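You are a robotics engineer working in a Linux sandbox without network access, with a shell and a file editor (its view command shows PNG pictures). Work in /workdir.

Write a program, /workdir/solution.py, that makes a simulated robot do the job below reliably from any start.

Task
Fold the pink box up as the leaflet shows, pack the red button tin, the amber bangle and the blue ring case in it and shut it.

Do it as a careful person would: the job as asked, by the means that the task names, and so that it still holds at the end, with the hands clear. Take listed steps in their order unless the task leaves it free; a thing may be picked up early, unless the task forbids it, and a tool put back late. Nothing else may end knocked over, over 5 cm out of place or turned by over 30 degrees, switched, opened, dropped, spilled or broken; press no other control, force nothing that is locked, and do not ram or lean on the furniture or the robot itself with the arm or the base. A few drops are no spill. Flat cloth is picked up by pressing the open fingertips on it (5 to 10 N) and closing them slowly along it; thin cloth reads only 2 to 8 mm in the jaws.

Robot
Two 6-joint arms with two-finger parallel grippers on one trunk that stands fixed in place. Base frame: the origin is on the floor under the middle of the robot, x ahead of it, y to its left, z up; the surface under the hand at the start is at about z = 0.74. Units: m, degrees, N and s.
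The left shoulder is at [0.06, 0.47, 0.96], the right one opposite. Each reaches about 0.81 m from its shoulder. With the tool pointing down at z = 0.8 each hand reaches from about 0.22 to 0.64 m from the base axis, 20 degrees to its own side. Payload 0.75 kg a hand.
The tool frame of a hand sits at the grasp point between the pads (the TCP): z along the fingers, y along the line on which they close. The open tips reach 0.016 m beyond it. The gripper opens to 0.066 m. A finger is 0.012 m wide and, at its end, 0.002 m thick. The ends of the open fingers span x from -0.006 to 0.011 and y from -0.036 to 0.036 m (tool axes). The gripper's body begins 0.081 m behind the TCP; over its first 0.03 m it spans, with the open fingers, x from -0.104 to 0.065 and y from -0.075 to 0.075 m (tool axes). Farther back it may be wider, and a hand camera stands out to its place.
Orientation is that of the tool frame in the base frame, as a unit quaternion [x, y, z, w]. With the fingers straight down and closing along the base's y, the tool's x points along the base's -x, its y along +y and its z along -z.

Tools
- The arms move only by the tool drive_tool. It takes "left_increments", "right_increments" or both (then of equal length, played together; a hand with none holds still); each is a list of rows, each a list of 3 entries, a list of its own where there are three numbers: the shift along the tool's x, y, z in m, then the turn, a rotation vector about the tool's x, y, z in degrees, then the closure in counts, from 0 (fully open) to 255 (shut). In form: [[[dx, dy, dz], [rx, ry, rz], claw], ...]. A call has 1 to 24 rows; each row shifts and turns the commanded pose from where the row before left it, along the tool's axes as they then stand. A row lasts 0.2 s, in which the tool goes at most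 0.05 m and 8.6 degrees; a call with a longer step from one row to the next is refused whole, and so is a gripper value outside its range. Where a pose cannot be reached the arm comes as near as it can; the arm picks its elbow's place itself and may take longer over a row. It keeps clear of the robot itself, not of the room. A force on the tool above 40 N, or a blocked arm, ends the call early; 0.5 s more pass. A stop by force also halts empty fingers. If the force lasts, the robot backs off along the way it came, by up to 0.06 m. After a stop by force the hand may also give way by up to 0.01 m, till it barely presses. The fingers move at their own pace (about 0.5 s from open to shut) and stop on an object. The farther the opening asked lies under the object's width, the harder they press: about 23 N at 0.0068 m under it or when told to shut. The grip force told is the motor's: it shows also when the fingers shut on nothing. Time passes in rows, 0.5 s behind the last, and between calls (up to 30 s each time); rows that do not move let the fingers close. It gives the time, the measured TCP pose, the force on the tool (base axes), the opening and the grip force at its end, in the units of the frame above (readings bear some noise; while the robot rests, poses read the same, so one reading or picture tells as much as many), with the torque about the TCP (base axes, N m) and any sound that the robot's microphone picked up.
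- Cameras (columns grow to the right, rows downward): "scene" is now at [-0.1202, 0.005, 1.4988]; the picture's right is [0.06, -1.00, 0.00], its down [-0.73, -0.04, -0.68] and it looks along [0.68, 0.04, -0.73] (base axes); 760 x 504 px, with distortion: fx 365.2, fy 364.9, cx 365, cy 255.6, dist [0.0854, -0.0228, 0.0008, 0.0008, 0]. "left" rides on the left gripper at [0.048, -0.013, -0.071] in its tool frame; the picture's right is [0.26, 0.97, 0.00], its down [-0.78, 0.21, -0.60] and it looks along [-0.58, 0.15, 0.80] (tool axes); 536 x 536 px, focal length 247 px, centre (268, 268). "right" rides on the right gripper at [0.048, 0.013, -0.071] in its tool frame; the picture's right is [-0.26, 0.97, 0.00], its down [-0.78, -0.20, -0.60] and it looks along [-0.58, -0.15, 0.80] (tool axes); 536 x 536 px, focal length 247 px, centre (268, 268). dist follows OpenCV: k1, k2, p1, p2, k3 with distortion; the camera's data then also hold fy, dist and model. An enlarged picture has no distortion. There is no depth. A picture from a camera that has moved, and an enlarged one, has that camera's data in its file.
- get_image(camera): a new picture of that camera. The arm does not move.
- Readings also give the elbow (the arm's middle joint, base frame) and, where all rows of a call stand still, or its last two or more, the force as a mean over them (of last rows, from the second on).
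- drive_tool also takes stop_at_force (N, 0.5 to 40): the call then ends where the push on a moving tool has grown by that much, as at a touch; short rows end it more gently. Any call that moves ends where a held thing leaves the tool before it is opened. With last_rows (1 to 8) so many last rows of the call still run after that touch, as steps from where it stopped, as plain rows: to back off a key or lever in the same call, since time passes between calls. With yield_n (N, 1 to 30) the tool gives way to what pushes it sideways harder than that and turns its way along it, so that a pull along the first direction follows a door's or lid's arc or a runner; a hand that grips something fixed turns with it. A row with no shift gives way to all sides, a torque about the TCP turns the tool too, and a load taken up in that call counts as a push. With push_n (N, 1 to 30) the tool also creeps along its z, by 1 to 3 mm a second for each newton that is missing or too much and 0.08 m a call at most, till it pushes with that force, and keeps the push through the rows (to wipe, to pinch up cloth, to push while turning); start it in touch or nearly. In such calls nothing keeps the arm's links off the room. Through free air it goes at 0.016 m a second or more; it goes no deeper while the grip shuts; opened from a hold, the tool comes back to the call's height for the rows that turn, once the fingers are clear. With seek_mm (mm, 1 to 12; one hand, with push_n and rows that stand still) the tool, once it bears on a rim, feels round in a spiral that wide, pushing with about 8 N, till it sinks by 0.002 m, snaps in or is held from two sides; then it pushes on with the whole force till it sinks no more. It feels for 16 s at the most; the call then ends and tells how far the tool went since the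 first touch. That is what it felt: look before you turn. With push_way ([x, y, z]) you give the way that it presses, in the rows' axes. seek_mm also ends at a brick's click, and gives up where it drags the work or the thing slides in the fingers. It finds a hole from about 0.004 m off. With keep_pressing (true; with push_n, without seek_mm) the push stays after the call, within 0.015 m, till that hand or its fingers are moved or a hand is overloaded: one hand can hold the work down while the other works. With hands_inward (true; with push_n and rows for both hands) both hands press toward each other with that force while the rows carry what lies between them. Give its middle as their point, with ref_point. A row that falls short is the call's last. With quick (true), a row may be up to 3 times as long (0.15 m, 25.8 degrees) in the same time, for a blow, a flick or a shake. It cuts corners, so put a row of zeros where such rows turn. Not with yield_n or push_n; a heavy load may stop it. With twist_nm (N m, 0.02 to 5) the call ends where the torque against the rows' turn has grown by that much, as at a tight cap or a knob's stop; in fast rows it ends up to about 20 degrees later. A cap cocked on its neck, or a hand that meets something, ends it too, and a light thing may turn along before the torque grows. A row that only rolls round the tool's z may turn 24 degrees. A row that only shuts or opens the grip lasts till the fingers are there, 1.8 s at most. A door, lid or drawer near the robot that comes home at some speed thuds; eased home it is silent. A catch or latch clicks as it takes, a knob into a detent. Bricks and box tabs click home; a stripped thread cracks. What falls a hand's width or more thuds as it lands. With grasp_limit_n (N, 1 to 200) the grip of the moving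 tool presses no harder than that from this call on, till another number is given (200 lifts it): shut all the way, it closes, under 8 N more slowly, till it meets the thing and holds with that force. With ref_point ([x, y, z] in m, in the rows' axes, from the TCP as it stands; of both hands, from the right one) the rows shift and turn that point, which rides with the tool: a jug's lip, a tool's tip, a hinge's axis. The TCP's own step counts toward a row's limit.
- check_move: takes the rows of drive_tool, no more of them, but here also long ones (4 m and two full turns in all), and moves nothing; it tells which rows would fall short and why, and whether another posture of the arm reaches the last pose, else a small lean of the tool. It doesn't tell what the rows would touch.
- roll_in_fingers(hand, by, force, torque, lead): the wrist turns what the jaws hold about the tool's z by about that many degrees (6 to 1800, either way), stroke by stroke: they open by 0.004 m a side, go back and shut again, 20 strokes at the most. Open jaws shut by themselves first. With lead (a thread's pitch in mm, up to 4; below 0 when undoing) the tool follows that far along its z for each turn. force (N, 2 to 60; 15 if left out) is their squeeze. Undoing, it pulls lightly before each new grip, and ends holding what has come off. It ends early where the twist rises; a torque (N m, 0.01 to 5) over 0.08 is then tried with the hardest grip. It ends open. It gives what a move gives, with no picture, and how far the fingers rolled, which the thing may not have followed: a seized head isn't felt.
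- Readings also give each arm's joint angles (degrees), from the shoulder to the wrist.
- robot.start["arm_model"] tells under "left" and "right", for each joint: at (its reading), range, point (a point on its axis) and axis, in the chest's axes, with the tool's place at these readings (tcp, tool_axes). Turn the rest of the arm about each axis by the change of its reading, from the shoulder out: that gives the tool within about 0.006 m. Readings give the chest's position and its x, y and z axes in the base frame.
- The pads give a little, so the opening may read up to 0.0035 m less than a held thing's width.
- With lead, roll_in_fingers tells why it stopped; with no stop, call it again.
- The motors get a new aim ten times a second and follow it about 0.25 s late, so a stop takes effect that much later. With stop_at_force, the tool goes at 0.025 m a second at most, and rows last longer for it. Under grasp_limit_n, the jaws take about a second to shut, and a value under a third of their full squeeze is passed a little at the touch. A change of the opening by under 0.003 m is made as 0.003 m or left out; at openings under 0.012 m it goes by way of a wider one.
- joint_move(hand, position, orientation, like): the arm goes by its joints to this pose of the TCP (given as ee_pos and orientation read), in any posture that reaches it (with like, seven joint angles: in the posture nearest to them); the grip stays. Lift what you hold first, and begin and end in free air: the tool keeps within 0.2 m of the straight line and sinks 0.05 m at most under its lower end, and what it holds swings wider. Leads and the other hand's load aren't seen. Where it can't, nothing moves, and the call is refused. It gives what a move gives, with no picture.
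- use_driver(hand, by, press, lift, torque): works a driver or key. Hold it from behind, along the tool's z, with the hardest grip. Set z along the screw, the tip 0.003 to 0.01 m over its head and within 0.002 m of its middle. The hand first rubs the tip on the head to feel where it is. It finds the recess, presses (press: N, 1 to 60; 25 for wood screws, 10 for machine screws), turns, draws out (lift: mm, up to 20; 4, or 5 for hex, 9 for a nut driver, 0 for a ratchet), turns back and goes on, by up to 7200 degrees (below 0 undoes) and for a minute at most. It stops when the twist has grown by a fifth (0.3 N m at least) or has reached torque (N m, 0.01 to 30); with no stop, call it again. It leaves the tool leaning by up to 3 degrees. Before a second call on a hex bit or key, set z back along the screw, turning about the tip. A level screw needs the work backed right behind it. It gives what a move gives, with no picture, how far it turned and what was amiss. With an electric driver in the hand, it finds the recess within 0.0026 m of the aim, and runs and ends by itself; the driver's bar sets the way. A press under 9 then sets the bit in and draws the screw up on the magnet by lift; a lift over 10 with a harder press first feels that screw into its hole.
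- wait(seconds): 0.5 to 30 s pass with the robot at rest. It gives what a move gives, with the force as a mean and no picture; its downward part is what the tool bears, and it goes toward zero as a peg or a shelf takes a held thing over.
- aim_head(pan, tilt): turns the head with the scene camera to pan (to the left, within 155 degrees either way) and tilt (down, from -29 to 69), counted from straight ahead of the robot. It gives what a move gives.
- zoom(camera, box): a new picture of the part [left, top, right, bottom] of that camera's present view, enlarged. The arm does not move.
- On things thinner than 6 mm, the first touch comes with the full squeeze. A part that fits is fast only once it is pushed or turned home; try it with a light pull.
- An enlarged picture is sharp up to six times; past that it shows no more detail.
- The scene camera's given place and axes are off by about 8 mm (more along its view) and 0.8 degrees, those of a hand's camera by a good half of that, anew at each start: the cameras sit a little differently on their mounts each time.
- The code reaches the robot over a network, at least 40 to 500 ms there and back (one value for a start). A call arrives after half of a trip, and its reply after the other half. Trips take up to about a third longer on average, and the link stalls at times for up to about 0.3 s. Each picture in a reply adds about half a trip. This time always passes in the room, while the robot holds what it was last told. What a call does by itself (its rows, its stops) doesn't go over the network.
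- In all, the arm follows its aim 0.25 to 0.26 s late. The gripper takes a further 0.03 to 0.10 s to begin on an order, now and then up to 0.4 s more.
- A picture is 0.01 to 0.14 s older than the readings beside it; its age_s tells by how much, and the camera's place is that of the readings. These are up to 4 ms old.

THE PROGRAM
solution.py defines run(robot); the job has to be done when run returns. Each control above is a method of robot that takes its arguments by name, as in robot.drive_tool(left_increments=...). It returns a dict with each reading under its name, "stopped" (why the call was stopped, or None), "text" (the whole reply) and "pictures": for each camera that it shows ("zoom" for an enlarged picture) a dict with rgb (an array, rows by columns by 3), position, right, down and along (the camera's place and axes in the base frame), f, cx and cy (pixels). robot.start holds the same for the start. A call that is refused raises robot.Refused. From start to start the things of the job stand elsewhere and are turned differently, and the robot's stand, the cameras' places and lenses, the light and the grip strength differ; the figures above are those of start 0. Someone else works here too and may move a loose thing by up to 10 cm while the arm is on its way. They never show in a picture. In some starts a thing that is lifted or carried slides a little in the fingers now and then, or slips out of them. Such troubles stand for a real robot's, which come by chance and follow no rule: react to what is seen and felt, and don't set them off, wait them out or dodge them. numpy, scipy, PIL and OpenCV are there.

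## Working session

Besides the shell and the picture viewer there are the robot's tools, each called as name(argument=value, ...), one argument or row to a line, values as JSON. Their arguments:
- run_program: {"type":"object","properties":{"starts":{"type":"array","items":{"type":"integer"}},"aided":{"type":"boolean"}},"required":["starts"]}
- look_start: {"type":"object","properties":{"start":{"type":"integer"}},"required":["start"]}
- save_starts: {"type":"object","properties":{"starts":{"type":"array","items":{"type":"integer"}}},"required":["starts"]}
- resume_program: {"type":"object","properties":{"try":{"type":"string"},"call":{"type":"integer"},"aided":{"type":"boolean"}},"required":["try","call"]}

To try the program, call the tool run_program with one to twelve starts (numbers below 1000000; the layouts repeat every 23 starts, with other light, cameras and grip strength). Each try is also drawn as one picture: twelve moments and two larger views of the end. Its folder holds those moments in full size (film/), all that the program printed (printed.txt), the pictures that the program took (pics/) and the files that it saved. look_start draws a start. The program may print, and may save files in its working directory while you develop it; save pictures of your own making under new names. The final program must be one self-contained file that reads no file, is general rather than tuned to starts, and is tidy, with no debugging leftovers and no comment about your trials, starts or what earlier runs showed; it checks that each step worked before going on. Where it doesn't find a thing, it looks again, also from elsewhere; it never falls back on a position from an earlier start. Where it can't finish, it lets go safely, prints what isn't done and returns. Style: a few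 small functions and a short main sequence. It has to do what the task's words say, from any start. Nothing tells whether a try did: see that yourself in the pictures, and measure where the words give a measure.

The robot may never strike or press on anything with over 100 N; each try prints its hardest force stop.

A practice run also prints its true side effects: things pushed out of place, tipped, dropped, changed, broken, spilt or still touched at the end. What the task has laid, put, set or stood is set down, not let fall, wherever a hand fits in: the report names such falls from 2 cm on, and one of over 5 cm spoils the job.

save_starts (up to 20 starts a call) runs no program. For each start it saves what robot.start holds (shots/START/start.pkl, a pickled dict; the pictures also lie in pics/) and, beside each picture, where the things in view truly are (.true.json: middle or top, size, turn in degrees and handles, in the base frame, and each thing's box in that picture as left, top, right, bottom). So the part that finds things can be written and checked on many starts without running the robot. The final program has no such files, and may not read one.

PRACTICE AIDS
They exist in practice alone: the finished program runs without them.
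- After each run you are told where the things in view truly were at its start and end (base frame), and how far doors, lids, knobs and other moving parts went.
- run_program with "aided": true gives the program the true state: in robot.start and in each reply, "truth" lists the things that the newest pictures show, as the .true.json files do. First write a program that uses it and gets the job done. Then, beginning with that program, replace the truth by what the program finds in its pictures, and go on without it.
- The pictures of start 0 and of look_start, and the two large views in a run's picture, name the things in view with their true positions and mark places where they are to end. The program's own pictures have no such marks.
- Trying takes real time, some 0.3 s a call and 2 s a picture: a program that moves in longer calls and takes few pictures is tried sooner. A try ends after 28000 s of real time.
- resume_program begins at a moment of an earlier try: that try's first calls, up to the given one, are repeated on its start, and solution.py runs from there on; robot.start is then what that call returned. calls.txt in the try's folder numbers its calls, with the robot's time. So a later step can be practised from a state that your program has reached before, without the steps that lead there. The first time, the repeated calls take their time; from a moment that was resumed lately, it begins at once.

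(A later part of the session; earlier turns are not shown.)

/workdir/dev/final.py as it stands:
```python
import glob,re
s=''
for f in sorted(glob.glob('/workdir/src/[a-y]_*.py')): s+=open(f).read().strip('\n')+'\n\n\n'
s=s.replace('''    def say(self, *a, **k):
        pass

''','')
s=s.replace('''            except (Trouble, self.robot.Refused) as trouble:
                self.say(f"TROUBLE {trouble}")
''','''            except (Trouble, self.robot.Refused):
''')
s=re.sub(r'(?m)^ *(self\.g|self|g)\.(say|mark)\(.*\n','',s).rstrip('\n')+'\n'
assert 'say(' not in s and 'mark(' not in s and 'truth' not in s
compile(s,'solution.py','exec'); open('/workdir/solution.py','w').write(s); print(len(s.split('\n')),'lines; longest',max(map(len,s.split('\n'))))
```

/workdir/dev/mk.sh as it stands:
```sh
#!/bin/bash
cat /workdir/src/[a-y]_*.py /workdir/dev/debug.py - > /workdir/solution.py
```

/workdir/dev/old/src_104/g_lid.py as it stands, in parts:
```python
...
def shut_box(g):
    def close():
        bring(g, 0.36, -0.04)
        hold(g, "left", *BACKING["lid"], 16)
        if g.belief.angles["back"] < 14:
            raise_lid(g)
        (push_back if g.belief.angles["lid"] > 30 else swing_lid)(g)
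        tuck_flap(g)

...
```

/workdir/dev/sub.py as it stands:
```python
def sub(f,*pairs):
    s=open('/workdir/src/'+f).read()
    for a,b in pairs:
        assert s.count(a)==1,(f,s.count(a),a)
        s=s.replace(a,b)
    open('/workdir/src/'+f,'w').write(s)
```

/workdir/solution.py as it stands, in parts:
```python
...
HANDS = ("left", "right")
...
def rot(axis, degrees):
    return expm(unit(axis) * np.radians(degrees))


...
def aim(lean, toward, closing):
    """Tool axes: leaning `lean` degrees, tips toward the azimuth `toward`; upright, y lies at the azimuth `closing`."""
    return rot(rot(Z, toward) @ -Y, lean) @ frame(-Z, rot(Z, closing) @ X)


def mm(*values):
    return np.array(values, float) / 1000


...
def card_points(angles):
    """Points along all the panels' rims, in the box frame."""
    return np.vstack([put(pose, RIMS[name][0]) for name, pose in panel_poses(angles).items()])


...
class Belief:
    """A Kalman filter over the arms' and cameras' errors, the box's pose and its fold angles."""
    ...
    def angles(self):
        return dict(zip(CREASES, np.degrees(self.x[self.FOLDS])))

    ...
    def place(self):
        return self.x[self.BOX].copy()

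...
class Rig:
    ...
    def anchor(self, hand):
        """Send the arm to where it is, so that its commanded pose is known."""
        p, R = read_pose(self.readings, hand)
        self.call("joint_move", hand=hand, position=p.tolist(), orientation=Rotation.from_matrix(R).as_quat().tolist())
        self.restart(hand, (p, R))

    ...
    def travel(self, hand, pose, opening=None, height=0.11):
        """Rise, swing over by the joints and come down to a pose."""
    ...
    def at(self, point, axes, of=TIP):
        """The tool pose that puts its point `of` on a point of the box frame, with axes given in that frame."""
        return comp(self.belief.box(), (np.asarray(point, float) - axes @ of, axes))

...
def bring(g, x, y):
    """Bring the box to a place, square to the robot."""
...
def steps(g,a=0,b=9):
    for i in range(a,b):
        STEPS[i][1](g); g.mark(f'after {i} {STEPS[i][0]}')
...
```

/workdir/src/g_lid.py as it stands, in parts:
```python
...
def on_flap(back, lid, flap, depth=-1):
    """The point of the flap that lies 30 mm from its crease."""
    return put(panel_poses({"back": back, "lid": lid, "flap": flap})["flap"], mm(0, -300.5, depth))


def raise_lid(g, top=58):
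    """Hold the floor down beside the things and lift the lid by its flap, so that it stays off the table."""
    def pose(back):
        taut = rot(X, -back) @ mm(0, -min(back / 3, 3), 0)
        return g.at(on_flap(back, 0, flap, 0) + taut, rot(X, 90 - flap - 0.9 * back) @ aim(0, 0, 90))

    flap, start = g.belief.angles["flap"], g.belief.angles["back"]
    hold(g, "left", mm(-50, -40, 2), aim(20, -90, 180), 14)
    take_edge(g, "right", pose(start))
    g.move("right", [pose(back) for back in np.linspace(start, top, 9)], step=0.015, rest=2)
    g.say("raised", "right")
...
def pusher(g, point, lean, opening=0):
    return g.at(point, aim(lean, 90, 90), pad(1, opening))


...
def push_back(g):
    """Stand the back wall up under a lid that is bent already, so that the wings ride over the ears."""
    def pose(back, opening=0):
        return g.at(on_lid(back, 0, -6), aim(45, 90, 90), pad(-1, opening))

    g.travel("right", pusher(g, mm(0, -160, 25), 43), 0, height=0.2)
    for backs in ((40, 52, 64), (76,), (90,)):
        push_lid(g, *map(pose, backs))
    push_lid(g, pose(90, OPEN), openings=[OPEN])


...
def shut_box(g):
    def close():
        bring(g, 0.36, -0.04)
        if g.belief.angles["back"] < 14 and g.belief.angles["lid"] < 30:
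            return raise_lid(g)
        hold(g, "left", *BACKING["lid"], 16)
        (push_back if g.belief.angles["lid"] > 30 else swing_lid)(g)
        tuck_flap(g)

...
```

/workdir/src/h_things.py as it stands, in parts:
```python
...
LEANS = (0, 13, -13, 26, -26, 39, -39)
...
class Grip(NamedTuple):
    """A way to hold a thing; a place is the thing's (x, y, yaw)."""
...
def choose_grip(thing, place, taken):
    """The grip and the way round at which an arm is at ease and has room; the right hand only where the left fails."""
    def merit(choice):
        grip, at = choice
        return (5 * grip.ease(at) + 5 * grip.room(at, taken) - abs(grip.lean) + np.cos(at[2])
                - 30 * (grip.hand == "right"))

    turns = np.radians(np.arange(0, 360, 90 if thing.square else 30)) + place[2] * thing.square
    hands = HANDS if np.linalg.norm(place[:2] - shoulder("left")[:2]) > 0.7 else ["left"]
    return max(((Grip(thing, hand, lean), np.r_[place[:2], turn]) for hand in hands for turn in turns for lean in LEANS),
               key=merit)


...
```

```bash
cd /workdir && python3 - <<'E'
exec(open('dev/sub.py').read())
sub('g_lid.py',
('''    def pose(back):
        taut = rot(X, -back) @ mm(0, -min(back / 3, 3), 0)
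        return g.at(on_flap(back, 0, flap, 0) + taut, rot(X, 90 - flap - 0.9 * back) @ aim(0, 0, 90))

    flap, start = g.belief.angles["flap"], g.belief.angles["back"]
''','''    def pose(back):
        bent = np.interp(back, (start, top), (lid, 0.3 * lid))
        taut = rot(X, -back) @ mm(0, -min(back / 3, 3), 0)
        lean = max(90 - flap - 0.9 * (back + bent), -35)
        return g.at(on_flap(back, bent, flap, 0) + taut, rot(X, lean) @ aim(0, 0, 90))

    start, lid, flap = (g.belief.angles[name] for name in ("back", "lid", "flap"))
'''),
('''    g.travel("right", pusher(g, mm(0, -160, 25), 43), 0, height=0.2)
''','''    behind = min(card_points(g.belief.angles)[:, 1].min() - 0.025, -0.16)
    g.travel("right", pusher(g, behind * Y + 0.025 * Z, 43), 0, height=0.2)
'''),
('''        if g.belief.angles["back"] < 14 and g.belief.angles["lid"] < 30:
''','''        if g.belief.angles["back"] < 14:
'''))
sub('h_things.py',
('''    return max(((Grip(thing, hand, lean), np.r_[place[:2], turn]) for hand in hands for turn in turns for lean in LEANS),
               key=merit)
''','''    grips = [Grip(thing, hand, lean) for hand in hands for lean in LEANS]
    return max(((grip, np.r_[place[:2], turn]) for turn in turns for grip in grips), key=merit)
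'''))
E
cp runs/112_start58/state_815.pkl dev/state.pkl; tail -12 runs/116_start58/solution.py 2>/dev/null; ls runs/116_start58 | head -20; tail -14 solution.py; sed -n '1,3p;30,50p' runs/116_start58/calls.txt | cut -c1-140
```

```text
    for i in range(a,b):
        STEPS[i][1](g); g.mark(f'after {i} {STEPS[i][0]}')
def run(robot):
    g=Dev(robot)
    try: main(g)
    except Exception: log(traceback.format_exc()[-700:])
    g.mark('end')
def main(g):
    for h in HANDS: g.anchor(h)
    g.belief.x[Belief.BOX]=[0.36,-0.038,0]
    g.belief.locked = ("front", "top", "inner", "far", "near", "far front ear", "near front ear")
    steps(g,8,9)
calls.txt
film
film.png
fit_820.jpg
fit_820.pkl
fit_822.jpg
fit_822.pkl
fit_823.jpg
fit_823.pkl
fit_824.jpg
fit_824.pkl
fit_825.jpg
fit_825.pkl
fit_836.jpg
fit_836.pkl
fit_838.jpg
fit_838.pkl
fit_839.jpg
fit_839.pkl
fit_855.jpg
        P=put(s.belief.box(),np.zeros(3) if P is None else P); return s.close_up([P-r*Y,P+r*Y])
def steps(g,a=0,b=9):
    for i in range(a,b):
        STEPS[i][1](g); g.mark(f'after {i} {STEPS[i][0]}')
def run(robot):
    g=Dev(robot)
    try: main(g)
    except Exception: log(traceback.format_exc()[-700:])
    g.mark('end')
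def main(g):
    for h in HANDS: g.anchor(h)
    g.belief.x[Belief.BOX]=[0.36,-0.038,0]
    g.belief.locked = ("front", "top", "inner", "far", "near", "far front ear", "near front ear")
    steps(g,8,9)
1 1.0 s joint_move
2 2.0 s joint_move
3 5.3 s drive_tool
30 64.1 s drive_tool
31 68.2 s drive_tool
32 70.8 s drive_tool
33 72.4 s drive_tool
34 74.1 s drive_tool
35 77.5 s drive_tool
36 77.8 s zoom
37 78.6 s zoom
38 85.8 s drive_tool
39 88.2 s drive_tool
40 88.5 s get_image
41 90.5 s drive_tool
42 92.3 s drive_tool
43 95.3 s drive_tool
44 99.8 s drive_tool
45 101.8 s drive_tool
46 103.4 s drive_tool
47 105.0 s drive_tool
48 110.7 s drive_tool
49 113.1 s drive_tool
50 113.4 s zoom
```

```bash
cd /workdir && dev/mk.sh <<'E'
def main(g):
    for h in HANDS: g.anchor(h)
    g.belief.x[Belief.BOX]=[0.36,-0.038,0]
    g.belief.locked = ("front", "top", "inner", "far", "near", "far front ear", "near front ear")
    steps(g,8,9)
E
python3 -c "import ast;ast.parse(open('/workdir/solution.py').read())"
```

```text
(no output)
```

resume_program(
  try="112_start58",
  call=856,
  aided=true,
)

```text
start 58: the program ran to its end; ended at 3563 s after 655 calls; force stops 0; side effects: none; picture: runs/117_start58/film.png
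truly, at the start (base frame, m): pink box middle [0.359, -0.215, 0.741], turned 161.0 degrees; red button tin middle [0.544, 0.006, 0.749], turned 41.0 degrees; pink box inside top [0.359, -0.217, 0.742], turned 161.0 degrees; amber bangle middle [0.341, 0.12, 0.749], turned -77.0 degrees; blue ring case middle [0.456, 0.04, 0.752], turned -95.0 degrees; pink box inner wall middle [0.41, -0.064, 0.741], turned to -0.0 degrees (shut 90.0, open 0.0); pink box right front ear middle [0.285, -0.083, 0.741], turned to -0.0 degrees (shut 90.0, open 0.0); pink box wall top middle [0.401, -0.091, 0.741], turned to -0.0 degrees (shut 90.0, open 0.0); pink box front wall middle [0.392, -0.119, 0.741], turned to -0.0 degrees (shut 90.0, open 0.0); small folded orange t-shirt middle [0.39, 0.335, 0.771], turned -89.0 degrees; pink box back wall middle [0.327, -0.312, 0.741], turned to -0.0 degrees (shut 90.0, open 0.0); small folded blue t-shirt middle [0.393, 0.339, 0.75], turned -91.0 degrees; pink box right side middle [0.252, -0.18, 0.741], turned to -0.0 degrees (shut 90.0, open 0.0); pink box left side middle [0.466, -0.251, 0.741], turned to -0.0 degrees (shut 90.0, open 0.0); pink box right back ear middle [0.22, -0.276, 0.741], turned to 0.0 degrees (shut 90.0, open 0.0); pink box left back ear middle [0.433, -0.347, 0.741], turned to 0.0 degrees (shut 90.0, open 0.0)
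truly, at the end (base frame, m): pink box middle [0.428, -0.222, 0.741], turned -167.0 degrees; red button tin middle [0.379, -0.19, 0.752], turned 174.0 degrees; pink box inside top [0.428, -0.223, 0.742], turned -167.0 degrees; amber bangle middle [0.436, -0.236, 0.751], turned -59.0 degrees; blue ring case middle [0.461, -0.171, 0.755], turned -164.0 degrees; small folded orange t-shirt middle [0.39, 0.335, 0.771], turned -89.0 degrees; small folded blue t-shirt middle [0.393, 0.339, 0.75], turned -91.0 degrees; pink box right lid wing middle [0.349, -0.247, 0.814], turned to 90.0 degrees (shut 90.0, open 0.0); pink box right back ear middle [0.389, -0.306, 0.767], turned to 89.5 degrees (shut 90.0, open 0.0); pink box lid middle [0.433, -0.241, 0.83], turned to 65.0 degrees (shut 90.0, open 0.0); pink box right side middle [0.345, -0.242, 0.768], turned to 91.1 degrees (shut 90.0, open 0.0); pink box back wall middle [0.446, -0.298, 0.768], turned to 84.3 degrees (shut 90.0, open 0.0); pink box lid flap middle [0.414, -0.162, 0.875], turned to 7.1 degrees (shut 90.0, open 0.0); pink box right front ear middle [0.356, -0.164, 0.767], turned to 89.6 degrees (shut 90.0, open 0.0); pink box wall top middle [0.411, -0.151, 0.794], turned to 94.7 degrees (shut 90.0, open 0.0); pink box inner wall middle [0.412, -0.154, 0.767], turned to 84.5 degrees (shut 90.0, open 0.0)
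truly, parts that move: pink box inner wall turns from 90 (shut) to 0 (open) degrees: -0 at the start, -0 to 85.4 on the way, 84.5 at the end; pink box right front ear turns from 90 (shut) to 0 (open) degrees: -0 at the start, -0 to 89.6 on the way, 89.6 at the end; pink box wall top turns from 90 (shut) to 0 (open) degrees: -0 at the start, -0 to 95.7 on the way, 94.7 at the end; pink box front wall turns from 90 (shut) to 0 (open) degrees: -0 at the start, -0 to 89.9 on the way, 89.5 at the end; pink box back wall turns from 90 (shut) to 0 (open) degrees: -0 at the start, -0 to 90.5 on the way, 84.3 at the end; pink box right side turns from 90 (shut) to 0 (open) degrees: -0 at the start, -0 to 91.1 on the way, 91.1 at the end; pink box left side turns from 90 (shut) to 0 (open) degrees: -0 at the start, -0 to 91.2 on the way, 91.2 at the end; pink box right back ear turns from 90 (shut) to 0 (open) degrees: 0 at the start, 0 to 105.2 on the way, 89.5 at the end
```

```bash
cd /workdir && cat runs/117_*/log.txt | cut -c1-150 | head -90
```

```text
820 measured 141 0.85 0.132 <lid 24/57> <back 60/21> <flap 52/55> at[357 -38   0] inner=84 top=96 back=21 lid=57 box[ 2 33  1]-1 
822 measured 387 0.90 0.000 <lid 56/57> <back 21/21> <flap 56/55> at[357  -5   0]  box[2 0 1]-1 
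823 measured 424 0.90 0.000 <lid 58/57> <back 20/21> <flap 56/55> at[357  -5   0]  box[2 0 1]-1 
824 measured 27 0.83 0.152 <lid 66/57> <back 30/21> <flap 72/55> at[360 -28 -18]  box[-1 23  1]17 
825 measured 389 0.90 0.000  at[357  -5   0]  box[2 0 1]-1 
835 measured 169 0.89 0.011  at[359 -41  -1] inner=85 top=94 back=19 nBE=98 fBE=97 lid=55 box[3 2 1]-0 
837 measured 179 0.89 0.009  at[359 -41  -1]  box[3 2 1]-0 
839 hold    l [-1.  72.6 55.1] F[-2. -0. 17.] op0/25  box[3 2 1]-0 
841 lid     r [   3.8 -100.1   43.4] F[ 1. -3. -2.] op0/25 top=96 back=42 lid=72 box[ 2 12  1]-0 
842 lid     r [  4.8 -94.   48. ] F[-3. -7.  2.] op0/25 back=50 nBE=103 fBE=98 lid=66 box[ 3 12  1]-0 
843 lid     r [  8.1 -83.6  50.9] F[ -4. -10.  10.] op0/26 back=53 lid=64 box[ 5 20  1]1 
844 lid     r [  4.9 -33.2  95.1] F[ 1. -2. -2.] op66/0 back=76 nBE=100 lid=54 box[ 5 20  1]1 
845 lid     r [  5.  -27.8  93.7] F[-3. -4.  8.] op66/1 back=78 nBE=105 fBE=106 box[ 5 20  1]1 
848 measured 208 0.86 0.038 <lid 44/54> <flap 55/55> at[362 -32   0]  box[ 2 11  1]-0 
849 tucked  l [  6.   36.  132.8] F[-2.  6.  2.] op0/25 nBE=101 fBE=102 flap=116 box[ 3 11  1]-0 
850 both    l [ 0.8 59.1 55.8] F[-1.  1.  1.] op0/25 back=82 nBE=98 lid=56 flap=63 nW=93 box[13 33  1]-1 
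851 measured 153 0.83 0.040 <lid 49/57> at[372  -9   0]  box[ 3 10  1]-1 
852 both    l [ 2.1 60.3 52. ] F[ 3. -2. -4.] op0/25 back=88 nBE=92 fBE=92 lid=71 flap=-14 nW=91 fW=95 box[ 8 10  1]-2 
853 measured 145 0.90 0.104 <lid 68/71> at[378  -3  -1]  box[2 4 1]-1 
854 both    l [ 0.3 58.6 53. ] F[-3.  3. -1.] op0/25 back=90 flap=-38 box[6 9 1]-2 
855 measured 151 0.90 0.079 <lid 72/71> at[382   5  -3]  box[2 1 1]-0 
857 lid     r [  2.5 -14.1  63. ] F[-3. -4.  1.] op66/0 back=89 lid=82 flap=-22 box[2 4 1]-0 
858 lid     r [  2.8 -10.6  56.6] F[-3. -4.  6.] op66/0 back=90 lid=86 flap=-42 box[2 4 1]-0 
859 shut     box[2 4 1]-0 
864 measured 217 0.91 0.008 <lid 68/66> <back 83/85> <flap 34/-6> at[382   7  -3] back=85 fBE=90 lid=66 flap=-6.4 box[2 0 1]-0 
866 measured 214 0.91 0.009 <lid 67/66> <back 83/85> <flap 35/-6> at[381   7  -3]  box[3 0 1]-0 
867 measured 167 0.87 0.010 <lid 89/66> <back 59/85> <flap 30/-6> at[382  28  -3]  box[  2 -21   1]-0 
868 measured 157 0.88 0.010 <lid 65/66> <back 83/85> <flap 30/-6> at[374   7  -3]  box[10  0  1]-0 
869 measured 200 0.91 0.010  at[381   7  -3]  box[3 0 1]-0 
871 measured 202 0.91 0.010  at[381   7  -3]  box[3 0 1]-0 
880 measured 0 0.39 0.524  at[360 -40   0] lid=65 flap=4.2 box[ 27 -68   1]1 
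882 measured 234 0.88 0.009  at[ 387 -108    2]  box[0 0 1]-1 
883 measured 322 0.90 0.000 <back 84/84> <lid 64/65> <flap 8/4> <fW 47/94> <fBE 77/89> <nW 97/90> <nBE 102/90> at[ 386 -108    2]  box[1 0 1]-1 
891 measured 2 0.12 0.841  at[360 -40   0] lid=66 flap=7.3 box[  43 -133    1]4 
893 measured 286 0.89 0.002  at[ 402 -172    5]  box[ 1 -1  1]-1 
   TEXT 896 left hand out of reach, approached as far as the arm can: row 1 (row 1: joint 2 at its end (1 is at the shoulder); short by 0.019 m and 0.
911 measured 0 0.01 0.982  at[360 -40   0]  box[  59 -175    1]13 
913 measured 289 0.84 0.002  at[ 418 -214   14]  box[ 1 -1  1]-0 
   TEXT 916 left hand out of reach, approached as far as the arm can: row 1 (row 1: joint 2 at its end (1 is at the shoulder); short by 0.018 m and 0.
931 measured 0 0.00 0.984  at[360 -40   0]  box[  60 -175    1]13 
933 measured 292 0.84 0.002  at[ 419 -214   13]  box[ 1 -1  1]-0 
   TEXT 935 left hand out of reach, approached as far as the arm can: row 14 (row 14: joint 2 at its end (1 is at the shoulder); short by 0.011 m and 
951 measured 1 0.00 0.980  at[360 -40   0]  box[  67 -179    1]13 
953 measured 289 0.84 0.002  at[ 426 -218   13]  box[ 1 -1  1]-0 
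   TEXT 956 left hand out of reach, approached as far as the arm can: row 1 (row 1: joint 2 at its end (1 is at the shoulder); short by 0.017 m and 0.
971 measured 1 0.00 0.989  at[360 -40   0]  box[  68 -182    1]13 
973 measured 277 0.83 0.000  at[ 428 -220   14]  box[ 0 -2  1]-1 
973 TROUBLE the box does not slide  box[ 0 -2  1]-1 
974 measured 328 0.82 0.002 <lid 65/66> <back 85/84> <flap 30/7> at[ 428 -220   14]  box[ 0 -2  1]-1 
975 measured 275 0.82 0.002  at[ 428 -220   14]  box[ 0 -2  1]-1 
   TEXT 978 left hand out of reach, approached as far as the arm can: row 1 (row 1: joint 2 at its end (1 is at the shoulder); short by 0.016 m and 0.
993 measured 1 0.00 0.990  at[360 -40   0]  box[  68 -182    1]13 
995 measured 275 0.82 0.002  at[ 427 -220   14]  box[ 1 -2  1]-1 
   TEXT 997 left hand out of reach, approached as far as the arm can: row 14 (row 14: joint 2 at its end (1 is at the shoulder); short by 0.011 m and 
1013 measured 1 0.00 0.990  at[360 -40   0]  box[  68 -182    1]13 
1015 measured 282 0.82 0.002  at[ 427 -220   14]  box[ 1 -2  1]-1 
   TEXT 1018 left hand out of reach, approached as far as the arm can: row 1 (row 1: joint 2 at its end (1 is at the shoulder); short by 0.017 m and 0
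1033 measured 1 0.00 0.990  at[360 -40   0]  box[  68 -182    1]13 
1035 measured 275 0.82 0.002  at[ 428 -220   14]  box[ 0 -2  1]-1 
   TEXT 1038 left hand out of reach, approached as far as the arm can: row 2 (row 2: joint 2 at its end (1 is at the shoulder); short by 0.016 m and 0
1053 measured 1 0.00 0.990  at[360 -40   0]  box[  68 -182    1]13 
1055 measured 270 0.82 0.002  at[ 428 -220   14]  box[ 0 -2  1]-1 
   TEXT 1058 left hand out of reach, approached as far as the arm can: row 1 (row 1: joint 2 at its end (1 is at the shoulder); short by 0.009 m and 0
1073 measured 1 0.00 0.990  at[360 -40   0]  box[  68 -182    1]13 
1075 measured 269 0.82 0.002  at[ 428 -221   14]  box[ 0 -1  1]-1 
   TEXT 1078 left hand out of reach, approached as far as the arm can: row 1 (row 1: joint 2 at its end (1 is at the shoulder); short by 0.009 m and 0
1093 measured 1 0.00 0.991  at[360 -40   0]  box[  68 -182    1]13 
1095 measured 246 0.81 0.003  at[ 428 -221   14]  box[ 0 -1  1]-1 
1095 TROUBLE the box does not slide  box[ 0 -1  1]-1 
1096 measured 319 0.82 0.013 <lid 64/65> <back 85/84> <flap 92/7> at[ 428 -220   14]  box[ 0 -2  1]-1 
1098 measured 337 0.81 0.002 <lid 63/65> <back 85/84> <flap 30/7> at[ 427 -220   14]  box[ 1 -2  1]-1 
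1099 measured 255 0.81 0.002  at[ 428 -220   14]  box[ 0 -2  1]-1 
   TEXT 1102 left hand out of reach, approached as far as the arm can: row 2 (row 2: joint 2 at its end (1 is at the shoulder); short by 0.016 m and 0
1117 measured 1 0.00 0.992  at[360 -40   0]  box[  68 -182    1]13 
1119 measured 254 0.81 0.002  at[ 428 -221   14]  box[ 0 -1  1]-1 
   TEXT 1122 left hand out of reach, approached as far as the arm can: row 1 (row 1: joint 2 at its end (1 is at the shoulder); short by 0.017 m and 0
1137 measured 1 0.00 0.992  at[360 -40   0]  box[  68 -182    1]13 
1139 measured 252 0.81 0.002  at[ 428 -221   14]  box[ 0 -1  1]-1 
   TEXT 1142 left hand out of reach, approached as far as the arm can: row 1 (row 1: joint 2 at its end (1 is at the shoulder); short by 0.009 m and 0
1157 measured 1 0.00 0.992  at[360 -40   0]  box[  68 -182    1]13 
1159 measured 251 0.81 0.002  at[ 428 -221   14]  box[ 0 -1  1]-1 
   TEXT 1162 left hand out of reach, approached as far as the arm can: row 1 (row 1: joint 2 at its end (1 is at the shoulder); short by 0.009 m and 0
1177 measured 1 0.00 0.991  at[360 -40   0]  box[  68 -182    1]13 
1179 measured 251 0.81 0.002  at[ 428 -221   14]  box[ 0 -1  1]-1 
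   TEXT 1182 left hand out of reach, approached as far as the arm can: row 2 (row 2: joint 2 at its end (1 is at the shoulder); short by 0.016 m and 0
1197 measured 1 0.00 0.991  at[360 -40   0]  box[  68 -182    1]13 
1199 measured 252 0.81 0.002  at[ 428 -221   14]  box[ 0 -1  1]-1 
   TEXT 1201 left hand out of reach, approached as far as the arm can: row 14 (row 14: joint 2 at its end (1 is at the shoulder); short by 0.011 m and
1217 measured 1 0.00 0.991  at[360 -40   0]  box[  68 -182    1]13 
1219 measured 254 0.81 0.002  at[ 428 -221   14]  box[ 0 -1  1]-1 
```

```bash
cd /workdir && python3 - <<'E'
exec(open('dev/sub.py').read())
sub('g_lid.py',
('''        bring(g, 0.36, -0.04)
''','''        if g.belief.angles["back"] < 60:  # beyond that the lid hangs over the wall to take the box by
            bring(g, 0.36, -0.04)
'''))
E
python3 dev/final.py && cp solution.py dev/old/final_b.py && dev/mk.sh <<'E'
def main(g): steps(g)
E
df -h /workdir | tail -1; du -sh runs
```

```text
1683 lines; longest 120
/dev/vda        252G  9.4G   72G  12% /
8.0G	runs
```

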